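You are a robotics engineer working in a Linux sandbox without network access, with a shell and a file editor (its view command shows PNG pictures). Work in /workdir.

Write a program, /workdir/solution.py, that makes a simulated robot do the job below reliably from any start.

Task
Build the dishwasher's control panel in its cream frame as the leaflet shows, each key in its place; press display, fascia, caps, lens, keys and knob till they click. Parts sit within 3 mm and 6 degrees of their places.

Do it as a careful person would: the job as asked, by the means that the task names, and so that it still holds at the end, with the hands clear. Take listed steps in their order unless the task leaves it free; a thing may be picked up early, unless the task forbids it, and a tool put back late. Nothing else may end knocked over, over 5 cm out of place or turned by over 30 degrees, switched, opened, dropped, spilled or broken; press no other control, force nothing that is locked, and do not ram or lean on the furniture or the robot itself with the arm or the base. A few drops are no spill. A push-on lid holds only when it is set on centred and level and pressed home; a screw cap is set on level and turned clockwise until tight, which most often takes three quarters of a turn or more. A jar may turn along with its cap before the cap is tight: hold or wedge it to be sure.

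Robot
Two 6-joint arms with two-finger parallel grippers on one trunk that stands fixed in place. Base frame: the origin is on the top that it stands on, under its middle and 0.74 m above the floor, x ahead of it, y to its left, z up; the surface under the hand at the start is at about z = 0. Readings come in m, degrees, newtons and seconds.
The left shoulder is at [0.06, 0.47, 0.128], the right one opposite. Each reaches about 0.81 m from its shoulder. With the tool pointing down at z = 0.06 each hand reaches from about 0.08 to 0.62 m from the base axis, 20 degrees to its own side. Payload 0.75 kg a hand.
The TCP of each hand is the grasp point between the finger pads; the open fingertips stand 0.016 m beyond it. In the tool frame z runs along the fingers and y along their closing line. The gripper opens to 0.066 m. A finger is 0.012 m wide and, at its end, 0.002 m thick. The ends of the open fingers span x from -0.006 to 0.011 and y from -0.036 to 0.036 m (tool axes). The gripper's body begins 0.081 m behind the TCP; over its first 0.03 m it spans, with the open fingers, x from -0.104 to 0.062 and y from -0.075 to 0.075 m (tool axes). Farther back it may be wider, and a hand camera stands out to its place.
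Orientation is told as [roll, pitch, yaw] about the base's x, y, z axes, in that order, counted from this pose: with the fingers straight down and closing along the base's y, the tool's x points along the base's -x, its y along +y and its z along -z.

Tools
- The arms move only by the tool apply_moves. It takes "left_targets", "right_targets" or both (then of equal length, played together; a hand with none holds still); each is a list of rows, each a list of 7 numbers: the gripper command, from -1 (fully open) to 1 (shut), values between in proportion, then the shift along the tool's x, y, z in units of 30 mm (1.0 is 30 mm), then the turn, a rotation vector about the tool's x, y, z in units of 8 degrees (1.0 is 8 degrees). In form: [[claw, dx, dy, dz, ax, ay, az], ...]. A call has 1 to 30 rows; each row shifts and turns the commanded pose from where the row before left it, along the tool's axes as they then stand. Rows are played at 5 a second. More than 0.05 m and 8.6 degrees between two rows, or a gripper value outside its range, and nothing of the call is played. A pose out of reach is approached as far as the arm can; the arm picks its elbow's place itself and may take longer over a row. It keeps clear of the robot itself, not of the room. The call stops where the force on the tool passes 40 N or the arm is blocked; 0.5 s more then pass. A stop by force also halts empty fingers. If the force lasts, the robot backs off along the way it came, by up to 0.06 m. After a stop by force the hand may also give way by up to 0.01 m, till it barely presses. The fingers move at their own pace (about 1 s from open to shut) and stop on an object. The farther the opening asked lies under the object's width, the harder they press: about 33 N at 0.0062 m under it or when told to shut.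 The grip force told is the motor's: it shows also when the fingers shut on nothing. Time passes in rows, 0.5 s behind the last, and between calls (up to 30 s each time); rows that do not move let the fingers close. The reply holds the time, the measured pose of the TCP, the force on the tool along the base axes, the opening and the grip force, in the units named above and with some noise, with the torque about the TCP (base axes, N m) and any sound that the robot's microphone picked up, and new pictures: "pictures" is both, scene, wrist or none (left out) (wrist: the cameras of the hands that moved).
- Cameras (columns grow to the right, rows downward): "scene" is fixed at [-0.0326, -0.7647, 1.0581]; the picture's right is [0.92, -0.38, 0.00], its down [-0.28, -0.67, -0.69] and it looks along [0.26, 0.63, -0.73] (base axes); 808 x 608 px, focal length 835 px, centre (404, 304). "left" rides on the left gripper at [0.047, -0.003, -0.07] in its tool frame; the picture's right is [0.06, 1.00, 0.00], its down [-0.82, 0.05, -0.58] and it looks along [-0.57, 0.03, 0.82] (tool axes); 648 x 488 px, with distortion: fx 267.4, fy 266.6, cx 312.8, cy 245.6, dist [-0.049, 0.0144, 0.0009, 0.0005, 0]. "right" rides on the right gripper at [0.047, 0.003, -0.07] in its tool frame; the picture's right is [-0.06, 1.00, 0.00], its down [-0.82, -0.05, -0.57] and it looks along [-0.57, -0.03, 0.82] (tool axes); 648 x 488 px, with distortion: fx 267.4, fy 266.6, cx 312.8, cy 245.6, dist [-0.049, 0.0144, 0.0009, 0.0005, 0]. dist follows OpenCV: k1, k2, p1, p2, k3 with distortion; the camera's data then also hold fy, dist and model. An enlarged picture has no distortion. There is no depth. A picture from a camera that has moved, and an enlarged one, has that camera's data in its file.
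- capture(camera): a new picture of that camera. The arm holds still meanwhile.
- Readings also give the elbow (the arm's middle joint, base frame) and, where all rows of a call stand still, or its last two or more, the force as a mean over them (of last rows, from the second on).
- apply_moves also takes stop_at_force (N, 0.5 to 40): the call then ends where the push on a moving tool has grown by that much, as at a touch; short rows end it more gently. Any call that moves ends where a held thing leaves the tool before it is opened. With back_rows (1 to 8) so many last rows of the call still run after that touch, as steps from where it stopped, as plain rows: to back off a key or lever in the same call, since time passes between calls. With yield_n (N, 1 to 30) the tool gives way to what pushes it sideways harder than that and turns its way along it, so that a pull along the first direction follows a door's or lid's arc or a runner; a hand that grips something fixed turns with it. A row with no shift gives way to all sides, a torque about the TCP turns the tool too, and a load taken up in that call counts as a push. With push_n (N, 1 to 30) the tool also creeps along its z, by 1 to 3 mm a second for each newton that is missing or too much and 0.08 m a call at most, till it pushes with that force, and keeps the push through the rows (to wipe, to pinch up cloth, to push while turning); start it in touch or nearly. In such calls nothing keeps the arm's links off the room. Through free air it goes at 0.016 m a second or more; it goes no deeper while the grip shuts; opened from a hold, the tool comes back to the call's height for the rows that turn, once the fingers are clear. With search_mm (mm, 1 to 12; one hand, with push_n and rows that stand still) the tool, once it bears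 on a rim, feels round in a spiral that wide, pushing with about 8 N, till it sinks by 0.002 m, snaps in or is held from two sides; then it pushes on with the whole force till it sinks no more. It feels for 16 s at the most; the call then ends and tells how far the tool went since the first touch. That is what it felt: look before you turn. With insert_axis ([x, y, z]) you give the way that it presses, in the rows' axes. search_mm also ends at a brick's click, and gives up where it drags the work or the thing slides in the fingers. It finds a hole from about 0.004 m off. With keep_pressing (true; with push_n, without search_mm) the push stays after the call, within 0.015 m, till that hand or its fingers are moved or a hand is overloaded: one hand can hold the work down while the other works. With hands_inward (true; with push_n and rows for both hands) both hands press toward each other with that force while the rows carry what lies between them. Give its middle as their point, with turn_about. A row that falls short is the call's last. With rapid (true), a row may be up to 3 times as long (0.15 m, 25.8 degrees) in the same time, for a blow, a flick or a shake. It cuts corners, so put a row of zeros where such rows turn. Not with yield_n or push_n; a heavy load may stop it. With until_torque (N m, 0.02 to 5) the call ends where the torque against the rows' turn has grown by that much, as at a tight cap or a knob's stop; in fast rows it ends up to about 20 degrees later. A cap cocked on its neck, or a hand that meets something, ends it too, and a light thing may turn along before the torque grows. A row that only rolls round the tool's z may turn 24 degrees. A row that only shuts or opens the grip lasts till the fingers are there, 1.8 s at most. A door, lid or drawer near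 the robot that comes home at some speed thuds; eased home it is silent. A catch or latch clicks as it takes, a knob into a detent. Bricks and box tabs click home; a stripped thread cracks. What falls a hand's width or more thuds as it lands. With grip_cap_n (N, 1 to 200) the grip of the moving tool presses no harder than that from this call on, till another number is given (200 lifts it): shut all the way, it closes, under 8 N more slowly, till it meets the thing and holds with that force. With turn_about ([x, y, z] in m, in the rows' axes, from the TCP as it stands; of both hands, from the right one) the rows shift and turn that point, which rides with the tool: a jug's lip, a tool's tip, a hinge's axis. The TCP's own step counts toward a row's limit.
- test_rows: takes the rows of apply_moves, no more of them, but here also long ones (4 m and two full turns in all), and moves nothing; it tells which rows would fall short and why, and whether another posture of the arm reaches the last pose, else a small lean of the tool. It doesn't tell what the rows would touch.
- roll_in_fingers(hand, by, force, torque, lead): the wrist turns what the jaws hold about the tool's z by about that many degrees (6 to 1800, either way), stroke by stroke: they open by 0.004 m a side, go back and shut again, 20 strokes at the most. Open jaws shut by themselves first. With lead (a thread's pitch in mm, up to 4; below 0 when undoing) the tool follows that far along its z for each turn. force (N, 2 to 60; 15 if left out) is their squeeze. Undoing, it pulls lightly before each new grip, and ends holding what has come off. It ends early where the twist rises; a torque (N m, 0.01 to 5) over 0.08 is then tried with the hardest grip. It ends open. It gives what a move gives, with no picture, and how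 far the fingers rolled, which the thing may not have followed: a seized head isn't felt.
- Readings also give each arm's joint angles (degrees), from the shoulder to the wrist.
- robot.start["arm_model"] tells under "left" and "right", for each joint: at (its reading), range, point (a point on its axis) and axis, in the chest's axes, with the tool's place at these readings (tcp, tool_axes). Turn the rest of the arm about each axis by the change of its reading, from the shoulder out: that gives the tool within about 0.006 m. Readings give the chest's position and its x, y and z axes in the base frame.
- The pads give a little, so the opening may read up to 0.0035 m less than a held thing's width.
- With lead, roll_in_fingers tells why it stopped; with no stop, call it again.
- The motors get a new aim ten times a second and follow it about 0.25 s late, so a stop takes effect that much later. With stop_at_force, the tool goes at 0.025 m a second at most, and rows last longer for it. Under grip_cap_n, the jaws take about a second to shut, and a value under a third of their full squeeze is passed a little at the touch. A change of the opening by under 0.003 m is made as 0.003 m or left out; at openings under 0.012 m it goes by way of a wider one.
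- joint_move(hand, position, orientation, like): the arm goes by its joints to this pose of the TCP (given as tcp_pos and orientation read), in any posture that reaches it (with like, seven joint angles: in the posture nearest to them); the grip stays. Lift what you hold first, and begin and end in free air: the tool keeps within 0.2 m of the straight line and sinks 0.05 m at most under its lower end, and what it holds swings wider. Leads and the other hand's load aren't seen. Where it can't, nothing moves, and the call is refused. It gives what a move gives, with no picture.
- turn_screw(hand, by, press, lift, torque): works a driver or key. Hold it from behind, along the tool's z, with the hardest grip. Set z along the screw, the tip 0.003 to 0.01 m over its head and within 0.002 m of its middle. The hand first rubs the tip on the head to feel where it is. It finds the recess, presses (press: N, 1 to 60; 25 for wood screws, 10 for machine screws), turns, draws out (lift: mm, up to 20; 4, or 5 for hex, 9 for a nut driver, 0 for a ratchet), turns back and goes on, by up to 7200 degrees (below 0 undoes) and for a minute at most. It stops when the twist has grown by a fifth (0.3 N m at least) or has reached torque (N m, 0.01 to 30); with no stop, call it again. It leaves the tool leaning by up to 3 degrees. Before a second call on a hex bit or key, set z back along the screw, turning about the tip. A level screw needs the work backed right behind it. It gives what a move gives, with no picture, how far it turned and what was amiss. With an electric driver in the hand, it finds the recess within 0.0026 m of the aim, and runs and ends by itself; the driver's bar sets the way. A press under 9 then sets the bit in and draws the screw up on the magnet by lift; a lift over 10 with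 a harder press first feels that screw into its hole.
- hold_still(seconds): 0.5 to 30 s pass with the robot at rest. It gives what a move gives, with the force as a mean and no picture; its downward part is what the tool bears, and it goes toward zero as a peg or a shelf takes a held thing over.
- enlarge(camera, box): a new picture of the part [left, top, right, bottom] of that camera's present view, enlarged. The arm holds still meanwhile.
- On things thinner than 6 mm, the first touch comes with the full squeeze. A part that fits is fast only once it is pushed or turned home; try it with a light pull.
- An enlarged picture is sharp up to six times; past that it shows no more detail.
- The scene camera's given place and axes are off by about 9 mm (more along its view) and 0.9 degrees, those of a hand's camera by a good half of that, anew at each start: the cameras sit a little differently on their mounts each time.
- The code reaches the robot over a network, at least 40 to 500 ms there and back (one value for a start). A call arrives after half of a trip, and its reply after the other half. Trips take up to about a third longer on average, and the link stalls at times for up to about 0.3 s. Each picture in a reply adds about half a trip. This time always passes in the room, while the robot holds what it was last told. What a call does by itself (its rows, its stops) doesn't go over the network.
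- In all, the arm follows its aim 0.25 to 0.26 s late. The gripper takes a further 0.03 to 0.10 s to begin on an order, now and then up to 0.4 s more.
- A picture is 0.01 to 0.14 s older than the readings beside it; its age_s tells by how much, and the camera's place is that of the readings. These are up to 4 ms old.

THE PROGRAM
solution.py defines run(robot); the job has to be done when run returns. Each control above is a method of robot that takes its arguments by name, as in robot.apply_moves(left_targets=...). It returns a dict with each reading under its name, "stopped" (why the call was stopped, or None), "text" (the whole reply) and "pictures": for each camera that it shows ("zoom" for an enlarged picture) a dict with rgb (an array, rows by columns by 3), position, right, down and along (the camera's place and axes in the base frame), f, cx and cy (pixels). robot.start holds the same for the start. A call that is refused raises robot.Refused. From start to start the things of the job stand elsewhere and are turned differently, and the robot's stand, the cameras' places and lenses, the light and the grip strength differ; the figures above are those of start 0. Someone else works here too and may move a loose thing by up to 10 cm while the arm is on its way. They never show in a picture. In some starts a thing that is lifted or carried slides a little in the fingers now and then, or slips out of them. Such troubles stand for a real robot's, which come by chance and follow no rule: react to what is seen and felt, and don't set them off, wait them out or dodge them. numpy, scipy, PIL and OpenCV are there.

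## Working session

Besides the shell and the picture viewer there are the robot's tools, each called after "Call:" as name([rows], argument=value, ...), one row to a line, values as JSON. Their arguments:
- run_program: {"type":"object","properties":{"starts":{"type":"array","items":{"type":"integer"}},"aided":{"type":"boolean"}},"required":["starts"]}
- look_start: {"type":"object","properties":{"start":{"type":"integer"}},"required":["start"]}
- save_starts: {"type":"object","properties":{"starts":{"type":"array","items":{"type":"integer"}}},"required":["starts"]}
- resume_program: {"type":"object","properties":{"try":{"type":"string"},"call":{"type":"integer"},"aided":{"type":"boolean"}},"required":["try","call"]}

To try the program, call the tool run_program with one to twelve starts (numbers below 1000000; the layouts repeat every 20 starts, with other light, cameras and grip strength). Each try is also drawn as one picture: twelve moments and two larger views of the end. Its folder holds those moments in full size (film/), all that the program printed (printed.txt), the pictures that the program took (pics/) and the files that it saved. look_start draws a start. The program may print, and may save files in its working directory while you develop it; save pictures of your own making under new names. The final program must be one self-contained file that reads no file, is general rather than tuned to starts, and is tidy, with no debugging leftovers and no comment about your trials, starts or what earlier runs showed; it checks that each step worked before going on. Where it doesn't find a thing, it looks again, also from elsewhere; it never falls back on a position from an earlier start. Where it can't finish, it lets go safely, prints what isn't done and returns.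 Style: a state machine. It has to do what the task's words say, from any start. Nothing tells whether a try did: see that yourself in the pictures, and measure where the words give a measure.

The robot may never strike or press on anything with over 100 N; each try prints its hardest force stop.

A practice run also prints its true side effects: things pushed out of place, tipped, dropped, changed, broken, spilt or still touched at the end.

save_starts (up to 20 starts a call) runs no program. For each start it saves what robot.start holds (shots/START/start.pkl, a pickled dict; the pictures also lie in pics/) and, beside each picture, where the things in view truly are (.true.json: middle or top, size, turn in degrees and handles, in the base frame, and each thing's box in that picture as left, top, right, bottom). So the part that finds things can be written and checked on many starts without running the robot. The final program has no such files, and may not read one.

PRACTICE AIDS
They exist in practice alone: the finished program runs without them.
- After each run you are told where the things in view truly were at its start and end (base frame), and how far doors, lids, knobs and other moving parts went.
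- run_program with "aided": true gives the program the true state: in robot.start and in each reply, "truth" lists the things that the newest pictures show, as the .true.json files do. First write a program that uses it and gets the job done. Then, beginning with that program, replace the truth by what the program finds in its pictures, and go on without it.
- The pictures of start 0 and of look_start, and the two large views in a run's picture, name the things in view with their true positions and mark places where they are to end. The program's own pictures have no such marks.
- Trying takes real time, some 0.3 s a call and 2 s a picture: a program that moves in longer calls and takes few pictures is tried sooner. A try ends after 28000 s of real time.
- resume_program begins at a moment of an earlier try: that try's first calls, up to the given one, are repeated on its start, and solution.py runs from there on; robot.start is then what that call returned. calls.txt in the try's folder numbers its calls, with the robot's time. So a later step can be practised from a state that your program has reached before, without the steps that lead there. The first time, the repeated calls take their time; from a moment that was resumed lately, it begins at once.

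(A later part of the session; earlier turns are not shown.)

Call:
run_program(starts=[20,21,22,24,25,26,27,28], aided=true)

```text
start 20: the program ran to its end; ended at 1135 s after 697 calls; force stops 1, the hardest at 43 N; side effects: none; picture: runs/021_start20/film.png
truly, at the start (base frame, m): circuit board middle [0.408, 0.305, 0.05], turned -90.0 degrees; light guide middle [0.323, 0.43, 0.028], turned -90.0 degrees; dial ring middle [0.485, -0.115, 0.025], turned -90.0 degrees; display module middle [0.323, 0.32, 0.028], turned -90.0 degrees; panel fascia middle [0.408, -0.135, 0.032], turned -90.0 degrees; end cap middle [0.408, 0.48, 0.031], turned -90.0 degrees; end cap middle [0.408, -0.31, 0.031], turned -90.0 degrees; display lens middle [0.481, 0.385, 0.027], turned -90.0 degrees; power key middle [0.323, -0.27, 0.029], turned -90.0 degrees; option key middle [0.323, -0.12, 0.029], turned -90.0 degrees; option key middle [0.323, -0.22, 0.029], turned -90.0 degrees; option key middle [0.323, -0.32, 0.029], turned -90.0 degrees; start key middle [0.323, -0.17, 0.029], turned -90.0 degrees; programme knob middle [0.485, -0.205, 0.031], turned -90.0 degrees; panel frame middle [0.278, 0.085, 0.033], turned -90.0 degrees; panel kit board middle [0.363, 0.085, 0.016], turned -90.0 degrees
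truly, at the end (base frame, m): circuit board middle [0.278, 0.085, 0.05], turned -90.0 degrees; dial ring middle [0.278, -0.025, 0.057], turned -89.0 degrees; panel fascia middle [0.278, 0.085, 0.049], turned -90.0 degrees; end cap middle [0.278, 0.235, 0.046], turned -90.0 degrees; end cap middle [0.278, -0.065, 0.046], turned -90.0 degrees; display lens middle [0.28, 0.067, 0.052], turned -90.0 degrees; power key middle [0.269, 0.204, 0.054], turned -90.0 degrees; option key middle [0.269, 0.121, 0.054], turned -90.0 degrees; option key middle [0.269, 0.173, 0.054], turned -90.0 degrees; option key middle [0.269, 0.147, 0.054], turned -90.0 degrees; start key middle [0.269, 0.015, 0.054], turned -91.0 degrees; programme knob middle [0.278, -0.025, 0.07], turned -89.0 degrees; panel frame middle [0.278, 0.085, 0.033], turned -90.0 degrees; panel kit board middle [0.363, 0.085, 0.016], turned -90.0 degrees
fascia: it does not sit in its place
fascia: stopped in row 7 (left hand): the force on the tool passed its
fascia: the part is not where it was seen
Delay key: the part is not where it was seen
Delay key: the part is not where it was seen
knob: it did not go in
The panel is built.

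start 21: the program ran to its end; ended at 1031 s after 535 calls; force stops 0; side effects: none; picture: runs/021_start21/film.png
truly, at the start (base frame, m): circuit board middle [0.408, 0.255, 0.05], turned -90.0 degrees; light guide middle [0.323, 0.38, 0.028], turned -90.0 degrees; dial ring middle [0.485, -0.165, 0.025], turned -90.0 degrees; display module middle [0.323, 0.27, 0.028], turned -90.0 degrees; panel fascia middle [0.408, -0.185, 0.032], turned -90.0 degrees; end cap middle [0.408, 0.43, 0.031], turned -90.0 degrees; end cap middle [0.408, -0.36, 0.031], turned -90.0 degrees; display lens middle [0.481, 0.335, 0.027], turned -90.0 degrees; power key middle [0.323, -0.32, 0.029], turned -90.0 degrees; option key middle [0.323, -0.17, 0.029], turned -90.0 degrees; option key middle [0.323, -0.27, 0.029], turned -90.0 degrees; option key middle [0.323, -0.37, 0.029], turned -90.0 degrees; start key middle [0.323, -0.22, 0.029], turned -90.0 degrees; programme knob middle [0.485, -0.255, 0.031], turned -90.0 degrees; panel frame middle [0.278, 0.035, 0.033], turned -90.0 degrees; panel kit board middle [0.363, 0.035, 0.016], turned -90.0 degrees
truly, at the end (base frame, m): circuit board middle [0.278, 0.035, 0.05], turned -90.0 degrees; dial ring middle [0.485, -0.165, 0.025], turned -90.0 degrees; panel fascia middle [0.278, 0.036, 0.049], turned -90.0 degrees; end cap middle [0.278, 0.186, 0.046], turned -89.0 degrees; end cap middle [0.278, -0.115, 0.046], turned -90.0 degrees; display lens middle [0.279, 0.018, 0.052], turned -90.0 degrees; power key middle [0.269, 0.155, 0.054], turned -90.0 degrees; option key middle [0.269, 0.124, 0.054], turned -91.0 degrees; option key middle [0.266, 0.122, 0.068], turned -85.0 degrees; option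 key middle [0.269, 0.098, 0.054], turned -90.0 degrees; start key middle [0.323, -0.22, 0.029], turned -90.0 degrees; programme knob middle [0.485, -0.255, 0.031], turned -90.0 degrees
Half key: it does not sit in its place
Half key: the fingers did not get hold of it
Delay key: the part is not where it was seen
Delay key: the part is not where it was seen
Delay key: the part is not where it was seen
Delay key: the fingers cannot get at the part
Delay key: the fingers cannot get at the part
Delay key: the fingers cannot get at the part
Delay key: the part is not where it was seen
Delay key: the fingers cannot get at the part
Delay key: the fingers cannot get at the part
Not done: Delay key, Start key, dial ring, knob

start 22: the program ran to its end; ended at 1095 s after 687 calls; force stops 2, the hardest at 43 N; side effects: none; picture: runs/021_start22/film.png
truly, at the start (base frame, m): circuit board middle [0.408, 0.205, 0.05], turned -90.0 degrees; light guide middle [0.323, 0.33, 0.028], turned -90.0 degrees; dial ring middle [0.485, -0.215, 0.025], turned -90.0 degrees; display module middle [0.323, 0.22, 0.028], turned -90.0 degrees; panel fascia middle [0.408, -0.235, 0.032], turned -90.0 degrees; end cap middle [0.408, 0.38, 0.031], turned -90.0 degrees; end cap middle [0.408, -0.41, 0.031], turned -90.0 degrees; display lens middle [0.481, 0.285, 0.027], turned -90.0 degrees; power key middle [0.323, -0.37, 0.029], turned -90.0 degrees; option key middle [0.323, -0.22, 0.029], turned -90.0 degrees; option key middle [0.323, -0.32, 0.029], turned -90.0 degrees; option key middle [0.323, -0.42, 0.029], turned -90.0 degrees; start key middle [0.323, -0.27, 0.029], turned -90.0 degrees; programme knob middle [0.485, -0.305, 0.031], turned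 -90.0 degrees; panel frame middle [0.278, -0.015, 0.033], turned -90.0 degrees; panel kit board middle [0.363, -0.015, 0.016], turned -90.0 degrees
truly, at the end (base frame, m): circuit board middle [0.279, -0.016, 0.05], turned -90.0 degrees; dial ring middle [0.278, -0.126, 0.057], turned -90.0 degrees; panel fascia middle [0.279, -0.015, 0.049], turned -90.0 degrees; end cap middle [0.279, -0.165, 0.046], turned -90.0 degrees; display lens middle [0.281, -0.033, 0.052], turned -90.0 degrees; power key middle [0.27, 0.104, 0.054], turned -90.0 degrees; option key middle [0.27, 0.073, 0.054], turned -89.0 degrees; option key middle [0.27, 0.047, 0.054], turned -89.0 degrees; option key middle [0.27, 0.021, 0.054], turned -89.0 degrees; start key middle [0.269, -0.085, 0.054], turned -91.0 degrees; programme knob middle [0.279, -0.126, 0.07], turned -89.0 degrees
display: it did not click
display: it did not click
display: something is in the way of the fingers
display: something is in the way of the hand
display: something is in the way of the hand
display: something is in the way of the hand
right end cap: the part is not where it was seen
right end cap: it did not go in
knob: it did not go in
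The panel is built.

start 24: the program ran to its end; ended at 934 s after 606 calls; force stops 0; side effects: none; picture: runs/021_start24/film.png
truly, at the start (base frame, m): circuit board middle [0.408, 0.255, 0.05], turned -90.0 degrees; light guide middle [0.323, 0.38, 0.028], turned -90.0 degrees; dial ring middle [0.485, -0.165, 0.025], turned -90.0 degrees; display module middle [0.323, 0.27, 0.028], turned -90.0 degrees; panel fascia middle [0.408, -0.185, 0.032], turned -90.0 degrees; end cap middle [0.408, 0.43, 0.031], turned -90.0 degrees; end cap middle [0.408, -0.36, 0.031], turned -90.0 degrees; power key middle [0.323, -0.32, 0.029], turned -90.0 degrees; option key middle [0.323, -0.17, 0.029], turned -90.0 degrees; option key middle [0.323, -0.27, 0.029], turned -90.0 degrees; option key middle [0.323, -0.37, 0.029], turned -90.0 degrees; start key middle [0.323, -0.22, 0.029], turned -90.0 degrees; programme knob middle [0.485, -0.255, 0.031], turned -90.0 degrees; panel frame middle [0.278, 0.035, 0.033], turned -90.0 degrees; panel kit board middle [0.363, 0.035, 0.016], turned -90.0 degrees; panel leaflet middle [0.645, 0.012, 0.133], turned -92.0 degrees
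truly, at the end (base frame, m): circuit board middle [0.278, 0.034, 0.05], turned -90.0 degrees; dial ring middle [0.278, -0.076, 0.057], turned -89.0 degrees; panel fascia middle [0.278, 0.034, 0.049], turned -90.0 degrees; end cap middle [0.277, 0.185, 0.046], turned -90.0 degrees; end cap middle [0.278, -0.116, 0.046], turned -90.0 degrees; display lens middle [0.28, 0.016, 0.052], turned -90.0 degrees; power key middle [0.268, 0.153, 0.054], turned -89.0 degrees; option key middle [0.268, 0.122, 0.054], turned -90.0 degrees; option key middle [0.268, 0.096, 0.054], turned -90.0 degrees; option key middle [0.269, 0.07, 0.054], turned -90.0 degrees; start key middle [0.269, -0.036, 0.054], turned -90.0 degrees; programme knob middle [0.277, -0.076, 0.07], turned -81.0 degrees
The panel is built.

start 25: the program ran to its end; ended at 1230 s after 657 calls; force stops 0; side effects: none; picture: runs/021_start25/film.png
truly, at the start (base frame, m): circuit board middle [0.408, 0.305, 0.05], turned -90.0 degrees; light guide middle [0.323, 0.43, 0.028], turned -90.0 degrees; dial ring middle [0.485, -0.115, 0.025], turned -90.0 degrees; display module middle [0.323, 0.32, 0.028], turned -90.0 degrees; panel fascia middle [0.408, -0.135, 0.032], turned -90.0 degrees; end cap middle [0.408, 0.48, 0.031], turned -90.0 degrees; end cap middle [0.408, -0.31, 0.031], turned -90.0 degrees; display lens middle [0.481, 0.385, 0.027], turned -90.0 degrees; power key middle [0.323, -0.27, 0.029], turned -90.0 degrees; option key middle [0.323, -0.12, 0.029], turned -90.0 degrees; option key middle [0.323, -0.22, 0.029], turned -90.0 degrees; option key middle [0.323, -0.32, 0.029], turned -90.0 degrees; start key middle [0.323, -0.17, 0.029], turned -90.0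 degrees; programme knob middle [0.485, -0.205, 0.031], turned -90.0 degrees; panel frame middle [0.278, 0.085, 0.033], turned -90.0 degrees; panel kit board middle [0.363, 0.085, 0.016], turned -90.0 degrees
truly, at the end (base frame, m): circuit board middle [0.278, 0.084, 0.05], turned -90.0 degrees; dial ring middle [0.278, -0.027, 0.057], turned -90.0 degrees; panel fascia middle [0.278, 0.084, 0.049], turned -90.0 degrees; end cap middle [0.278, 0.234, 0.046], turned -89.0 degrees; end cap middle [0.278, -0.066, 0.046], turned -90.0 degrees; display lens middle [0.28, 0.066, 0.052], turned -90.0 degrees; power key middle [0.269, 0.203, 0.054], turned -90.0 degrees; option key middle [0.269, 0.172, 0.054], turned -89.0 degrees; option key middle [0.269, 0.146, 0.054], turned -91.0 degrees; option key middle [0.269, 0.12, 0.054], turned -90.0 degrees; start key middle [0.269, 0.014, 0.054], turned -90.0 degrees; programme knob middle [0.277, -0.026, 0.07], turned -90.0 degrees; panel frame middle [0.278, 0.084, 0.033], turned -90.0 degrees; panel kit board middle [0.363, 0.084, 0.016], turned -90.0 degrees
light guide: it did not go in
light guide: it did not go in
left end cap: the part is not where it was seen
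The panel is built.

start 26: the program ran to its end; ended at 1067 s after 648 calls; force stops 0; side effects: none; picture: runs/021_start26/film.png
truly, at the start (base frame, m): circuit board middle [0.408, 0.255, 0.05], turned -90.0 degrees; light guide middle [0.323, 0.38, 0.028], turned -90.0 degrees; dial ring middle [0.485, -0.165, 0.025], turned -90.0 degrees; display module middle [0.323, 0.27, 0.028], turned -90.0 degrees; panel fascia middle [0.408, -0.185, 0.032], turned -90.0 degrees; end cap middle [0.408, 0.43, 0.031], turned -90.0 degrees; end cap middle [0.408, -0.36, 0.031], turned -90.0 degrees; display lens middle [0.481, 0.335, 0.027], turned -90.0 degrees; power key middle [0.323, -0.32, 0.029], turned -90.0 degrees; option key middle [0.323, -0.17, 0.029], turned -90.0 degrees; option key middle [0.323, -0.27, 0.029], turned -90.0 degrees; option key middle [0.323, -0.37, 0.029], turned -90.0 degrees; start key middle [0.323, -0.22, 0.029], turned -90.0 degrees; programme knob middle [0.485, -0.255, 0.031], turned -90.0 degrees; panel frame middle [0.278, 0.035, 0.033], turned -90.0 degrees; panel kit board middle [0.363, 0.035, 0.016], turned -90.0 degrees
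truly, at the end (base frame, m): dial ring middle [0.278, -0.076, 0.057], turned -89.0 degrees; panel fascia middle [0.278, 0.035, 0.049], turned -90.0 degrees; end cap middle [0.278, 0.185, 0.046], turned -90.0 degrees; end cap middle [0.278, -0.116, 0.046], turned -90.0 degrees; display lens middle [0.28, 0.016, 0.052], turned -90.0 degrees; power key middle [0.269, 0.154, 0.054], turned -90.0 degrees; option key middle [0.269, 0.071, 0.054], turned -91.0 degrees; option key middle [0.269, 0.123, 0.054], turned -90.0 degrees; option key middle [0.269, 0.097, 0.054], turned -90.0 degrees; start key middle [0.269, -0.035, 0.054], turned -90.0 degrees; programme knob middle [0.277, -0.076, 0.07], turned -90.0 degrees
Half key: the part is not where it was seen
Delay key: the part is not where it was seen
Delay key: the part is not where it was seen
Delay key: the part is not where it was seen
Delay key: the part is not in sight
The panel is built.

start 27: the program ran to its end; ended at 1166 s after 619 calls; force stops 0; side effects: none; picture: runs/021_start27/film.png
truly, at the start (base frame, m): circuit board middle [0.408, 0.305, 0.05], turned -90.0 degrees; light guide middle [0.323, 0.43, 0.028], turned -90.0 degrees; dial ring middle [0.485, -0.115, 0.025], turned -90.0 degrees; display module middle [0.323, 0.32, 0.028], turned -90.0 degrees; panel fascia middle [0.408, -0.135, 0.032], turned -90.0 degrees; end cap middle [0.408, 0.48, 0.031], turned -90.0 degrees; end cap middle [0.408, -0.31, 0.031], turned -90.0 degrees; power key middle [0.323, -0.27, 0.029], turned -90.0 degrees; option key middle [0.323, -0.12, 0.029], turned -90.0 degrees; option key middle [0.323, -0.22, 0.029], turned -90.0 degrees; option key middle [0.323, -0.32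, 0.029], turned -90.0 degrees; start key middle [0.323, -0.17, 0.029], turned -90.0 degrees; programme knob middle [0.485, -0.205, 0.031], turned -90.0 degrees; panel frame middle [0.278, 0.085, 0.033], turned -90.0 degrees; panel kit board middle [0.363, 0.085, 0.016], turned -90.0 degrees; panel leaflet middle [0.645, 0.104, 0.133], turned -89.0 degrees
truly, at the end (base frame, m): circuit board middle [0.278, 0.085, 0.05], turned -90.0 degrees; dial ring middle [0.277, -0.025, 0.057], turned -90.0 degrees; panel fascia middle [0.278, 0.085, 0.049], turned -90.0 degrees; end cap middle [0.278, 0.235, 0.046], turned -89.0 degrees; end cap middle [0.278, -0.065, 0.046], turned -90.0 degrees; display lens middle [0.28, 0.067, 0.052], turned -90.0 degrees; power key middle [0.269, 0.204, 0.054], turned -90.0 degrees; option key middle [0.269, 0.173, 0.054], turned -90.0 degrees; option key middle [0.269, 0.147, 0.054], turned -90.0 degrees; option key middle [0.269, 0.121, 0.054], turned -90.0 degrees; start key middle [0.269, 0.015, 0.054], turned -90.0 degrees; programme knob middle [0.278, -0.025, 0.07], turned -77.0 degrees; panel frame middle [0.278, 0.085, 0.033], turned -90.0 degrees; panel kit board middle [0.363, 0.085, 0.016], turned -90.0 degrees
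Half key: the part is not where it was seen
The panel is built.

start 28: the program ran to its end; ended at 1283 s after 647 calls; force stops 0; side effects: none; picture: runs/021_start28/film.png
truly, at the start (base frame, m): circuit board middle [0.408, 0.305, 0.05], turned -90.0 degrees; light guide middle [0.323, 0.43, 0.028], turned -90.0 degrees; dial ring middle [0.485, -0.115, 0.025], turned -90.0 degrees; display module middle [0.323, 0.32, 0.028], turned -90.0 degrees; panel fascia middle [0.408, -0.135, 0.032], turned -90.0 degrees; end cap middle [0.408, 0.48, 0.031], turned -90.0 degrees; end cap middle [0.408, -0.31, 0.031], turned -90.0 degrees; display lens middle [0.481, 0.385, 0.027], turned -90.0 degrees; power key middle [0.323, -0.27, 0.029], turned -90.0 degrees; option key middle [0.323, -0.12, 0.029], turned -90.0 degrees; option key middle [0.323, -0.22, 0.029], turned -90.0 degrees; option key middle [0.323, -0.32, 0.029], turned -90.0 degrees; start key middle [0.323, -0.17, 0.029], turned -90.0 degrees; programme knob middle [0.485, -0.205, 0.031], turned -90.0 degrees; panel frame middle [0.278, 0.085, 0.033], turned -90.0 degrees; panel kit board middle [0.363, 0.085, 0.016], turned -90.0 degrees
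truly, at the end (base frame, m): circuit board middle [0.278, 0.084, 0.05], turned -90.0 degrees; dial ring middle [0.278, -0.026, 0.057], turned -89.0 degrees; panel fascia middle [0.278, 0.085, 0.049], turned -90.0 degrees; end cap middle [0.279, 0.235, 0.046], turned -90.0 degrees; end cap middle [0.278, -0.065, 0.046], turned -90.0 degrees; display lens middle [0.28, 0.067, 0.052], turned -90.0 degrees; power key middle [0.269, 0.204, 0.054], turned -90.0 degrees; option key middle [0.269, 0.173, 0.054], turned -90.0 degrees; option key middle [0.269, 0.147, 0.054], turned -90.0 degrees; option key middle [0.269, 0.121, 0.054], turned -90.0 degrees; start key middle [0.27, 0.015, 0.054], turned -90.0 degrees; programme knob middle [0.278, -0.026, 0.07], turned -90.0 degrees; panel frame middle [0.278, 0.085, 0.033], turned -90.0 degrees; panel kit board middle [0.363, 0.085, 0.016], turned -90.0 degrees
right end cap: the part is not where it was seen
The panel is built.
```

```bash
cd /workdir && python3 sm.py 021 | grep -E "==|<<|RUB.*RUB|knob" | cut -c1-420; python3 st.py 021
```

```text
== 021_start20
   fascia    @149 in(-0.6,0.2,3.2) che-builtp179=0.38 <<179:it does not sit in its place>> loo-builtp185=0.38 loo-builtp185=0.37 loo-builtp185=0.36 loo-builtp185=0.37 HUNT+ STOP43 in(2.9,0.6,14.8) <<202:t 43 N (the readings are from after the stop)>> <<210:the part is not where it was seen>> HUNT+ in(1.1,0.9,1.9) f1.1 snap(31N z0.7)
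   right end @282 m0.8/0.5 in(-1.6,0.5,9.7) RUB9.7 RUB1.5 f1.2 snap(19N z0.1)
   Delay key @505 <<509:the part is not where it was seen>> loo-builtp515=0.00 HUNT- <<518:the part is not where it was seen>> loo-builtp524=0.00 HUNT- m0.6/1.0 in(-0.2,0.3,6.0) snap RUB0.4
   knob      @644 m0.0/0.5 in(-0.4,0.3,7.8) RUB7.8 RUB8.1 <<666:it did not go in>> in(-1.4,0.2,4.2) f-0.0 snap(32N z-1.5) <<697:The panel is built.>> end 1135s
== 021_start21
   Half key  @335 m1.3/1.3 m1.5/1.9 in(-0.1,0.1,1.7) che-partp377=0.60 <<377:it does not sit in its place>> HUNT+ <<391:the fingers did not get hold of it>> HUNT- m1.3/1.3 m1.5/1.8 snap in(-2.8,-1.6,3.9)
   Delay key @474 <<477:the part is not where it was seen>> loo-builtp483=0.00 HUNT- <<486:the part is not where it was seen>> loo-builtp492=0.00 HUNT- <<495:the part is not where it was seen>> loo-builtp501=0.00 HUNT- <<502:the fingers cannot get at the part>> HUNT- <<508:the fingers cannot get at the part>> HUNT- <<514:the fingers cannot get at the part>> loo-builtp519=0.67 HUNT+ <<522:the part is not where it was 
== 021_start22
   display   @115 m0.4/0.7 in(0.2,0.2,2.7) RUB1.8 f2.3 STOP43 <<152:it did not click>> f2.5 STOP40 <<166:it did not click>> <<176:something is in the way of the fingers>> <<178:something is in the way of the hand>> <<180:something is in the way of the hand>> <<182:something is in the way of the hand>> HUNT+ in(-1.4,0.7,3.8) RUB0.7 f1.2 snap(20N z0.2)
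   left end  @248 m-1.0/0.2 in(1.1,1.1,8.8) RUB8.9 RUB1.4 f2.1 snap(30N z0.6)
   right end @290 <<294:the part is not where it was seen>> loo-builtp300=0.00 HUNT+ in(-1.5,0.5,8.7) RUB8.7 RUB8.5 <<323:it did not go in>> m0.8/1.1 in(-0.5,0.3,6.3) RUB1.0 f1.6 snap(19N z1.2)
   knob      @631 m0.3/-0.7 in(-0.9,1.2,8.1) RUB8.4 RUB8.2 <<660:it did not go in>> in(-0.3,0.1,0.4) f0.2 snap(29N z-1.8) <<687:The panel is built.>> end 1095s
== 021_start24
   display   @121 m0.6/1.0 in(3.7,1.0,4.1) RUB2.7 RUB1.5 f1.4 snap(31N z0.2)
   knob      @566 m0.1/0.8 in(-0.4,-0.0,2.5) f0.5 snap(37N z-1.2) <<606:The panel is built.>> end 934s
== 021_start25
   light gui @76 m0.1/0.1 in(-0.3,0.8,3.7) RUB3.8 RUB3.8 <<102:it did not go in>> in(-0.3,0.2,3.9) RUB2.9 RUB2.9 <<115:it did not go in>> m0.8/0.9 in(0.7,0.6,0.2) f0.5 f0.5
   left end  @218 <<222:the part is not where it was seen>> loo-builtp228=0.00 HUNT+ in(-0.4,1.2,3.7) f2.5 snap(35N z1.1)
   right end @260 m2.4/2.5 in(-1.4,0.7,10.1) RUB10.2 RUB1.8 f1.7 snap(20N z0.7)
   knob      @621 m1.3/1.9 in(0.1,-0.8,3.5) f0.4 snap(27N z-0.8) <<657:The panel is built.>> end 1230s
== 021_start26
   display   @120 m0.4/0.6 in(-0.3,-0.3,3.2) RUB2.5 RUB1.9 f1.3 snap(28N z0.1)
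   right end @224 m1.9/1.9 in(-1.1,0.6,9.0) RUB9.1 RUB1.1 f2.1 snap(22N z1.0)
   Half key  @346 <<350:the part is not where it was seen>> HUNT- m1.3/1.6 m0.7/3.1 in(0.3,0.5,1.8) f1.4 snap(10N z0.3)
   Delay key @444 <<447:the part is not where it was seen>> loo-builtp453=0.00 HUNT- <<456:the part is not where it was seen>> loo-builtp462=0.00 HUNT- <<465:the part is not where it was seen>> loo-builtp471=0.00 HUNT- <<472:the part is not in sight>> m1.0/1.7 in(0.1,-0.4,1.8) snap(12N z1.2) f0.4
   knob      @611 m1.5/2.1 in(-0.4,-0.5,0.3) f-0.1 snap(22N z-1.3) <<648:The panel is built.>> end 1067s
== 021_start27
   Half key  @336 m1.1/1.6 <<354:the part is not where it was seen>> HUNT+ in(3.6,1.2,7.2) RUB2.0 snap(12N z1.8) f0.9
   knob      @583 m0.5/1.6 in(-1.2,0.4,0.9) f0.8 snap(27N z-0.8) <<619:The panel is built.>> end 1166s
== 021_start28
   right end @220 <<224:the part is not where it was seen>> loo-builtp230=0.00 HUNT+ in(-0.6,0.6,2.4) f1.8 snap(26N z0.3)
   knob      @605 m1.4/2.5 in(0.1,-0.7,3.2) f1.1 snap(23N z-0.4) <<647:The panel is built.>> end 1283s
kind: est-true uvz, held xyz pitch, share | sd | final true uvz yaw | sd | mat seen felt
circuit 8 [-0.2  0.2  0.2 -0.2  0.0 -0.1  0.1  1.0] [0.5 0.2 0.2] | [0.0 0.0 0.0 0.0] [0.0 0.7 0.0 0.0] 
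light g 10 [-0.6  0.2  1.1 -0.6  0.0  0.1  0.5  1.0] [1.2 0.3 0.7] | [0.2 0.2 0.0 0.0] [0.8 0.4 0.0 0.0] [0.8 0.9]
display 9 [-1.0  0.3  0.1 -0.6  0.0 -0.9 -0.1  0.9] [1.6 0.4 0.6] | [ 0.2  0.4  1.4 -0.1] [0.4 0.5 0.0 0.3] [0.4 0.8]
fascia  10 [-0.2 -0.2 -0.6  0.2  0.0 -0.6 -0.5  0.9] [0.8 0.5 0.6] | [0.1 0.0 1.4 0.0] [0.3 0.7 0.0 0.0] 
cap     17 [ 0.0  0.0  0.8  0.1 -0.0  0.2  0.0  1.0] [0.9 0.7 0.3] | [-0.1  0.1  1.0  0.2] [0.7 0.5 0.0 0.5] [0.6 1.4]
lens    8 [-0.1  0.0 -0.2  0.3  0.0 -0.3 -0.1  1.0] [0.3 0.5 0.2] | [0.1 0.0 1.0 0.0] [0.3 0.5 0.0 0.0] [1.0 1.4]
key     39 [-0.0  0.0  0.8 -0.1  0.0 -0.6  0.3  1.0] [1.0 0.4 2.3] | [ 0.1  0.1  2.0 -0.0] [0.6 0.5 3.0 0.5] [0.7 1.3]
dial ri 7 [ 0.4 -0.0  0.1  0.2 -0.0  0.3  0.2  1.0] [0.8 0.6 0.3] | [-0.6 -0.1 -0.4  0.0] [0.5 0.3 0.0 0.5] [0.0 1.1]
knob    9 [-0.9  0.0 -0.4  0.2 -0.0 -0.2 -0.1  0.9] [0.6 0.2 0.3] | [9.0 9.0 9.0 9.0] [0.0 0.0 0.0 0.0] [0.7 1.2]
```

```bash
cd /workdir && ls && wc -l src/*.py && mkdir -p bak/src_021 && cp src/*.py bak/src_021/ && cat src/i_job.py
```

```text
_built.py
an2.py
ba0.py
ba1.py
bak
cal1.py
dbg.py
dev.py
ex1.py
ex2.py
ex3.py
ex4.py
ex5.py
ex6.py
ex7.py
exlib.py
fin1.py
fin2.py
kin.py
kitposes.pkl
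ld.py
lg.sh
log.txt
m4.py
mk.py
mock.py
mockx.py
mont.py
or1.py
params.json
pics
plot.py
pm.py
reinit.py
runs
sh.py
shots
sm.py
solution.py
src
st.py
st2.py
start0
sub.py
t1.py
t10.py
t11.py
t12.py
t13.py
t14.py
t15.py
t16.py
t17.py
t18.py
t19.py
t2.py
t3.py
t4.py
t5.py
t6.py
t7.py
t8.py
t9.py
t_guide.py
tab.py
v
vf.py
   97 src/a_head.py
  297 src/b_vision.py
  191 src/c_models.py
   44 src/d_chain.py
  268 src/e_arm.py
   78 src/f_calibration.py
   97 src/g_finding.py
  110 src/h_bench.py
  483 src/i_job.py
 1665 total


# ---------------------------------------------------------------- the job


@dataclass(frozen=True, eq=False)
class Step:
    name: str
    kind: Kind
    seat: np.ndarray    # in the frame's axes


FACE = 16.5 + FASCIA_TOP    # the height of the panel's face
STEPS = [Step('circuit board', BOARD, shifted(0, 0, 8)),
         Step('light guide', GUIDE, shifted(-75, 13, 9.5)),
         Step('display', DISPLAY, shifted(18, 2, 9.5)),
         Step('fascia', FASCIA, shifted(0, 0, FACE - FASCIA_TOP)),
         Step('left end cap', CAP, shifted(-150, 0, 15)),
         Step('right end cap', CAP, shifted(150, 0, 15)),
         Step('lens', LENS, shifted(18, 2, 25)),
         Step('On/Off key', POWER_KEY, shifted(KEY_PLACES[0], KEY_ROW, 25)),
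         Step('Half key', OPTION_KEY, shifted(KEY_PLACES[1], KEY_ROW, 25)),
         Step('Dry key', OPTION_KEY, shifted(KEY_PLACES[2], KEY_ROW, 25)),
         Step('Delay key', OPTION_KEY, shifted(KEY_PLACES[3], KEY_ROW, 25)),
         Step('Start key', START_KEY, shifted(KEY_PLACES[4], KEY_ROW, 25)),
         Step('dial ring', RING, shifted(SHAFT, 0, FACE)),
         Step('knob', KNOB, shifted(SHAFT, 0, 39))]
PATIENCE = 8    # how often one step may go wrong
LANE = 64       # parts pass along the frame this far from its middle


@dataclass(frozen=True, eq=False)
class Grip:
    """A way to hold a part, in the part's axes."""
    spot: tuple         # the middle between the fingertips
    width: float        # of the part there
    room: float         # beside each finger before they shut
    turn: np.ndarray    # of the hand

    @property
    def pose(self):
        return shifted(*self.spot) @ shifted(z=5 * abs(self.turn[2, 0])) @ self.turn

    def fingers(self):
        """Points in the space that the fingers need."""
        points = [(x, side * (self.width / 2 + y), -z) for x in (-5, 5) for side in (-1, 1) for z in (0, 5, 10, 20)
                  for y in np.linspace(1, self.room + 1.2 + 0.47 * z, 6)]
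        return carry(self.pose, points)


def holds_for(kind):
    """Where to hold a part, its width there and the room for the fingers; the best first."""
    length, width, _ = kind.face
    aside = min(length / 5, 12) if kind.period else 0
    holds = [((0, 0, kind.tips), width, 8), ((0, 0, kind.tips), width, 4)]
    if kind is BOARD:
        return holds + [((6, 2, 2.3), 27.1, 5)]     # by the display's socket
    return holds + [((x, 0, kind.tips + rise), width, room)
                    for rise, room in ((0, 3), (2.5, 4), (2.5, 2)) for x in (aside, -aside, 0)]


class Job:
    """The state machine: each state is a method that returns the name of the next."""

    def __init__(self, robot):
        self.start = robot.start
        self.arms = [Arm(robot, 'left'), Arm(robot, 'right')]
        self.arm = self.arms[0]     # the one at work; the other is parked
        self.bench = None
        self.todo = list(STEPS)
        self.troubles = 0           # in the present step
        self.fumbles = 0            # grips that have failed in it
        self.lying = None           # the part's pose, where it was last known to be
        self.astray = False         # whether it may lie other than flat on the mat
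        self.eye = None             # from where it was seen there
        self.grip = None
        self.relay = False          # whether it must be set down on its way
        self.held = None            # its pose in the fingers
        self.held_doubt = None

    def run(self):
        state = 'survey'
        while state != 'end':
            try:
                state = getattr(self, state)()
            except Trouble as trouble:
                print(f'{self.todo[0].name if self.todo else "parking"}: {trouble}')
                self.troubles += 1
                if state == 'finish':
                    state = 'end'
                elif self.troubles > PATIENCE or not self.todo:
                    state = 'finish'
                else:
                    state = 'survey' if state == 'survey' else trouble.remedy
        print('Not done: ' + ', '.join(step.name for step in self.todo) if self.todo else 'The panel is built.')

    @property
    def kind(self):
        return self.todo[0].kind

    @property
    def seat(self):
        return self.bench.frame @ self.todo[0].seat

    def use(self, arm):
        if arm is not self.arm:
            self.arm.park()
            self.arm = arm
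            if self.bench:
                self.bench.doubt = FRAME_DOUBT
        return arm

    # ---- the survey

    def survey(self):
        """Finds the frame, calibrates both arms on it and looks over the mat."""
        self.bench = Bench(self.find_frame())
        for arm in sorted(self.arms, key=lambda arm: arm is self.arm):
            arm.park()
        pins = sum(self.calibrate(arm) for arm in self.arms[::-1])
        self.bench.frame = self.bench.site @ turned('z', 0 if pins >= 0 else 180)
        self.troubles = 0
        return 'find'

    def first_looks(self):
        if not self.troubles:
            yield from (arm.placed(self.start['pictures'][arm.side]) for arm in self.arms)
        for arm in self.arms:
            arm.park()
        for x, y in (280, 100), (280, -100), (400, 100), (400, -100), (200, 250), (200, -250):
            yield self.use(self.arms[y < 0]).look_from(hand(x, y, 220 - 10 * self.troubles, 0))

    def find_frame(self):
        for picture in self.first_looks():
            for _, guess in sightings(picture, FRAME)[:2]:
                fit = fit_frame(picture, guess)
                if fit and fit.count > 400:
                    return planar(*fit.pose[:2, 3], MAT_HEIGHT, wrap(yaw_of(fit.pose) + 90, 180) - 90)
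        raise Trouble('the frame is nowhere to be seen')

    def calibrate(self, arm):
        site, side = self.bench.site, self.bench.side_of(arm)
        calibration, inward = Calibration(self.use(arm), site), 90 + 90 * side
        overviews = [(60, 20, 140, 90, -8), (20, 40, 170, 90, -8), (100, 50, 150, 90, -12)]
        details = [(150, 10, 60, 90, -10), (90, 0, 90, inward, 0), (10, 0, 70, inward, 10),
                   (60, 0, 100, 90 - 80 * side, -10), (30, 20, 55, 90, 0), (110, 20, 120, 90, 0),
                   (80, 0, 70, inward, 5)]
        for views, enough in (overviews, 1), (details, 6):
            for along, *view in views:
                if len(calibration.views) < enough:
                    calibration.add(arm.look_from(site @ hand(side * along, *view)))
        if len(calibration.views) < 4 or calibration.tips is None:
            raise Trouble(f'the {arm.side} camera cannot make out the frame and the fingers')
        self.look_round(arm)
        return calibration.pins

    def look_round(self, arm):
        bench, heading = self.bench, 90 + 20 * ((self.troubles + 1) % 3 - 1)
        for along, across in (60, 20), (60, 150), (280, 150), (280, 20):
            view = bench.site @ hand(bench.side_of(arm) * along, across, 180, heading)
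            bench.lookouts.append(self.use(arm).look_from(view))

    # ---- finding the part

    def find(self):
        place = self.bench.spot(self.kind, self.seat, any(step.kind is self.kind for step in self.todo[1:]))
        if place is None:
            remedy = 'search' if self.lying is None or self.troubles % 2 else 'look_near'
            raise Trouble('the part is not in sight', remedy)
        self.lying, self.astray = self.facing_like_seat(place), False
        return 'approach'

    def search(self):
        """Looks over the whole mat anew."""
        self.bench.lookouts, self.bench.ruled_out = [], []
        for arm in sorted(self.arms, key=lambda arm: arm is not self.arm):
            self.look_round(arm)
        return 'find'

    def look_near(self):
        """Looks from two sides at the place where the part was last known to be."""
        bench, kind = self.bench, self.kind
        arm = self.use(min(self.arms, key=lambda arm: np.linalg.norm(arm.shoulder - self.lying[:3, 3])))
        around = at_height(levelled(self.lying), MAT_HEIGHT)
        pictures = []
        for heading in 90 + 90 * bench.side_of(arm), 90 - 15 * bench.side_of(arm) * (self.troubles % 3):
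            above = planar(*around[:3, 3], yaw_of(bench.site) + heading) @ hand(-20, 0, 150, 0)
            bench.lookouts.append(arm.look_from(above))
            pictures.append(arm.enlarge(kind.corners(shifted(z=15) @ around, 55)))
        bench.see_frame(bench.lookouts[-1])
        pose = bench.hunt(pictures, kind, around)
        if pose is None:
            return 'find'
        self.lying, self.astray = pose, True
        return 'approach'

    def facing_like_seat(self, pose):
        turn = wrap(yaw_of(pose) - yaw_of(self.seat), 180) if self.kind.period else 0
        return planar(*pose[:3, 3], yaw_of(self.seat) + turn)

    # ---- picking it up

    def stances(self, *places):
        """Arms, with turns of the hand in the part's axes, that can hold it at all places; the most natural first."""
        spare = (180,) if self.kind.period else (180, 45, -45, 90, -90)
        for swing, lean in itertools.product((0,) + spare, (0, 10, 20, -15)):
            for arm in sorted(self.arms, key=lambda arm: np.linalg.norm(arm.shoulder - places[0][:3, 3])):
                inward = 180 * (carry(inverse(self.bench.frame), arm.shoulder)[0] > 0)
                turn = hand(0, 0, 0, inward + swing, lean)
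                if all(arm.reaches(shifted(z=lift) @ place @ turn) for place in places for lift in (5, 55)):
                    yield arm, turn

    def choose_grip(self):
        """Picks an arm and a grip, if possible for the whole way; after a fumble, another grip."""
        holds = holds_for(self.kind)
        holds = holds[self.fumbles % len(holds):] + holds
        ways = (False, self.seat), (True, self.middle_place())
        for slack, (self.relay, goal) in itertools.product((0, 2, 5), ways):
            for (arm, turn), hold in itertools.product(self.stances(self.lying, goal), holds):
                self.grip = Grip(*hold, turn)
                if self.bench.has_room(carry(shifted(z=slack) @ self.lying, self.grip.fingers())):
                    return arm
        raise Trouble('the fingers cannot get at the part', 'look_near')

    def in_lane(self, along):
        return rigid(self.seat[:3, :3], carry(self.bench.site, (along, LANE, 0)))

    def middle_place(self):
        middle = np.mean([arm.shoulder for arm in self.arms], axis=0)
        return self.in_lane(carry(inverse(self.bench.site), middle)[0])

    def over_part(self, height):
        """The pose for the grip, raised till the fingertips are that far over the part."""
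        return self.lying @ shifted(z=self.kind.face[2] - self.kind.tips + height) @ self.grip.pose

    def approach(self):
        """Goes over the part and sees exactly how it lies."""
        arm, kind, bench = self.use(self.choose_grip()), self.kind, self.bench
        arm.travel(self.over_part(24), self.grip.width + 2 * self.grip.room)
        picture = arm.enlarge(kind.corners(self.lying, 15))
        step = 170 / kind.face[0]
        yaws = ticks(90 if kind.face[0] < 30 and not self.astray else 14, step) if kind.period else [0]
        yaws = np.r_[yaws, yaws + 180] if kind.period == 360 else yaws
        groups = [self.lying @ turned('z', yaw) @ grid_of((max(9, min(kind.face[0] / 5, 18)), 9), 0.8) for yaw in yaws]
        doubt = (2, 2, 2, 3, 3, 3) if self.astray else (3, 3, 1.5, 0.4, 0.4, 3)
        fit = best_fit(picture, kind.shape, groups, doubt, [(bench.built, bench.frame)] * self.astray)
        inside, around = colour_shares(picture, kind, fit.pose)
        if fit.share < 0.68 or inside < 0.3 or (around > 0.4 and not self.astray):
            bench.ruled_out.append((kind, self.lying))
            raise Trouble('the part is not where it was seen', 'look_near')
        askew = abs(wrap(yaw_of(inverse(self.lying) @ fit.pose))) > 25
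        self.lying = fit.pose if self.astray else levelled(fit.pose)
        self.eye = picture.pose[:3, 3]
        return 'approach' if askew else 'grasp'

    def grasp(self):
        arm, kind, grip = self.arm, self.kind, self.grip
        self.fumbles += 1
        arm.settle(self.over_part(6), min(grip.room / 3, 2), 1.0, 3.0)
        if kind.face[0] < 100 and not self.astray:
            self.feel_mat()
        goal = self.lying @ grip.pose
        arm.move(goal, pace=8)
        arm.settle(goal, across=1.8, turn=1.0, height=0.8, tries=4)
        if (arm.pose - goal)[2, 3] > 3.5:
            raise Trouble('something is in the way of the fingers')
        arm.grip(0)
        if not self.holds():
            raise Trouble('the fingers did not get hold of it')
        self.fumbles -= 1
        twist = twist_of(grip.pose @ inverse(arm.pose) @ self.lying)
        self.held = inverse(grip.pose) @ pose_of(twist * (1, 0, 1, 1, 1, 0))
        self.held_doubt = np.diag(np.square([0.8, 0.3, 0.6, 0.6, 0.5, 0.5])) * (4 if self.astray else 1)
        self.bench.forget(kind, self.lying)
        return 'set_down' if self.relay else 'bring'

    def feel_mat(self):
        """Touches the mat on both sides of the part, which tells its height better than the camera does."""
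        arm, touch = self.arm, self.lying @ shifted(z=-self.grip.spot[2]) @ self.grip.pose
        arm.move(shifted(z=-3.5) @ touch, pace=6, touching=True)
        rise = (arm.pose - touch)[2, 3]
        if rise > 4.5:
            raise Trouble('something is in the way of the fingers')
        ray = self.eye - carry(self.lying, (0, 0, self.kind.face[2]))
        self.lying = shifted(*ray * min(rise, 3) / ray[2]) @ self.lying

    def holds(self):
        return -4.5 < self.arm.opening - self.grip.width < 2.5

    def check_hold(self):
        if not self.holds():
            raise Trouble('it slipped out of the fingers')

    # ---- carrying it

    def carry_to(self, place):
        start = levelled(self.arm.pose @ self.held)
        height = max(self.bench.top_along(self.kind, start, place) + 16 - min(self.grip.spot[2], 0), start[2, 3])
        self.arm.move(*[at_height(pose, height) @ inverse(self.held) for pose in (start, place)], pace=25)
        self.check_hold()

    def let_go(self):
        arm = self.arm
        self.lying = arm.pose @ self.held
        arm.grip(self.grip.width + 5)
        self.held = None
        arm.move(shifted(z=self.kind.face[2] - self.kind.tips + 12) @ arm.pose, pace=12)

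    def set_down(self):
        """Puts the part on a free place of the mat, from where a hand can take it to its seat."""
        arm, pose = self.arm, inverse(self.held)
        places = (place for place in self.bench.free_places(self.kind, self.middle_place())
                  if arm.reaches(place @ pose, 30) and any(self.stances(place, self.seat)))
        place = next(places, None)
        if place is None:
            place = at_height(levelled(self.lying), MAT_HEIGHT)
        self.carry_to(place)
        arm.move(shifted(z=-2.5) @ place @ pose, pace=8, touching=True)
        self.let_go()
        self.lying, self.astray = at_height(levelled(self.lying), MAT_HEIGHT), False
        return 'approach'

    def bring(self):
        """Carries the part alongside the frame, looks at both, and only then takes it over its seat."""
        along, side = carry(inverse(self.bench.site), self.seat[:3, 3])[0], self.bench.side_of(self.arm)
        halts = [self.in_lane(along + side * back) for back in range(0, 120, 10)]
        self.carry_to(next((halt for halt in halts if self.arm.reaches(shifted(z=50) @ halt @ inverse(self.held))),
                           halts[-1]))
        if not self.measure():
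            raise Trouble('the frame cannot be made out')
        self.carry_to(self.seat)
        return 'align'

    def pictures_of(self, pose):
        """A wide picture, and one that is enlarged as far as the part allows."""
        wide = self.arm.capture()
        return wide, wide if self.kind.face[0] > 90 else self.arm.enlarge(self.kind.corners(pose, 12))

    def measure(self):
        """Sees anew how the part sits in the fingers, and the frame; tells whether that was seen too."""
        arm, kind = self.arm, self.kind
        guess = arm.pose @ self.held
        wide, close = self.pictures_of(guess)
        part = Fit([close], kind.shape, guess, self.held_doubt, close.reaches(1.5))
        if part.share < 0.85 or part.strain > 4:
            pitches = ticks(15, min(3, 150 / kind.face[0]))
            groups = [guess @ turned('y', pitch) @ grid_of((15, 0, 6), 0.6) for pitch in pitches]
            slid = best_fit(close, kind.shape, groups, (2.5, 0.6, 3, 1, 3, 0.7))
            slid = Fit([close], kind.shape, guess, (6, 0.6, 3, 1, 4, 0.7), close.reaches(1), start=slid.pose)
            part = slid if slid.share > part.share + (0.1 if part.strain < 4 else -0.05) else part
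        if part.share < 0.6:
            raise Trouble('the part cannot be made out in the fingers')
        self.held = inverse(arm.pose) @ part.pose
        self.held_doubt = part.covariance + np.diag(np.square([0.3, 0.1, 0.2, 0.2, 0.2, 0.2]))
        return self.bench.see_frame(wide, [(kind.shape, part.pose)])

    # ---- fitting it

    def over_seat(self, height):
        return self.seat @ shifted(z=height) @ inverse(self.held)

    def align(self):
        arm, kind = self.arm, self.kind
        self.measure()
        arm.move(self.over_seat(kind.entry + 4), pace=10)
        self.measure()
        arm.settle(self.over_seat(kind.entry + 2.5), 0.6, math.degrees(0.8 / kind.face[0]) + 0.03, 1.2, tries=8)
        self.check_hold()
        return 'insert'

    def insert(self):
        """Lowers the part; where it stands on a rim, rubs it round till it sinks."""
        arm, kind = self.arm, self.kind
        lowest = max(kind.entry - kind.tips, 1.3) if kind.press else 0
        for radius in 0, 2.5, 4.5:
            if radius:
                arm.rub(self.over_seat(kind.entry - 1), radius, 5)
            if not arm.clicked:
                arm.move(self.over_seat(0), pace=3, touching=True)
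            self.check_hold()
            if arm.clicked or (inverse(self.seat) @ arm.pose @ self.held)[2, 3] < (kind.entry + lowest) / 2:
                self.let_go()
                return 'check'
        raise Trouble('it did not go in')

    def check(self):
        """Looks whether the part sits in its place."""
        arm, kind, bench = self.arm, self.kind, self.bench
        if arm.clicked:
            return 'advance'
        arm.claw = -1.0
        arm.move(self.seat @ shifted(z=kind.face[2] + 30) @ self.grip.turn)
        wide, close = self.pictures_of(self.seat)
        bench.see_frame(wide, [(kind.shape, self.seat)])
        fit = Fit([close], kind.shape, self.seat, (0.8, 0.8, 3, 1, 1.5, 0.7), close.reaches(3),
                  [(bench.built, bench.frame)])
        along, across, height, *angles = fit.change
        if fit.share < 0.6 or math.hypot(along, across) > 2.5 or not -3.5 < height < 5.5 or np.abs(angles).max() > 4:
            raise Trouble('it does not sit in its place', 'look_near')
        return 'press' if kind.press else 'feel'

    def touch(self, along, across):
        """Sets the shut fingers on the part; gives their pose if it were home, and how much higher they are."""
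        arm, turn = self.arm, self.grip.turn
        lower_edge = 5 * np.sign(round(turn[2, 0], 2))
        spot = self.seat @ shifted(along, across, self.kind.face[2]) @ turn @ shifted(x=lower_edge)
        arm.claw = 1.0
        arm.move(shifted(z=14) @ spot)
        arm.settle(shifted(z=8) @ spot, across=1.5, turn=2, height=3)
        arm.move(spot, pace=5, touching=True)
        for force in 8, 12, 16, 20:
            arm.push(spot, [force - 2, force, force])
            height = (arm.pose - spot)[2, 3]
            if arm.force[2] > 5.5 or -0.5 < height < 1.2:
                break
        if height < -2.5:
            raise Trouble('the fingers do not feel it in its place')
        return spot, height

    def feel(self):
        """Feels whether a part that does not click is down; where it is not, rubs on it."""
        arm = self.arm
        for radius in 2.5, 4.5, 0:
            down = True
            for place in self.kind.spots:
                spot, height = self.touch(*place)
                down &= height < 2.1
                if height >= 2.1 and radius:
                    arm.rub(shifted(z=height) @ spot, radius, 6)
                arm.move(shifted(z=18) @ spot, pace=12)
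            if down:
                return 'advance'
        raise Trouble('it is not down in its place', 'look_near')

    def press(self):
        """Presses on the part, harder and harder, till it clicks."""
        arm, kind = self.arm, self.kind
        spot, _ = self.touch(*kind.spots[0])
        for force in np.arange(kind.press, 54, 6):
            if arm.clicked or arm.push(spot, force - np.array([6, 4, 2, 0, 0])):
                break
        arm.move(spot, shifted(z=20) @ spot, pace=20)
        if not arm.clicked:
            self.lying, self.astray = self.seat, True
            raise Trouble('it did not click', 'check' if self.troubles % 2 == 0 else 'approach')
        return 'advance'

    def advance(self):
        step = self.todo.pop(0)
        self.bench.built.include(step.kind.shape, step.seat)
        self.troubles = self.fumbles = 0
        self.lying, self.arm.clicked = None, False
        return 'find' if self.todo else 'finish'

    # ---- when things go wrong

    def recover(self):
        arm = self.arm
        if self.held is not None and arm.clicked:
            self.let_go()
        if arm.clicked:
            return 'advance'
        if self.held is not None and self.holds():
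            return 'set_down' if self.relay or self.troubles % 2 == 0 else 'bring'
        dropped, self.held = self.held, None
        arm.release()
        if dropped is not None:
            self.lying = arm.pose @ dropped
            if apart(self.lying, self.seat) < 25:
                arm.travel(at_height(self.seat @ self.grip.turn, TRAVEL))
                return 'check'
        return 'find' if self.lying is None else 'look_near'

    def finish(self):
        if self.held is not None and self.holds():
            self.set_down()
        self.arm.release()
        self.arm.park()
        return 'end'


def run(robot):
    Job(robot).run()
```

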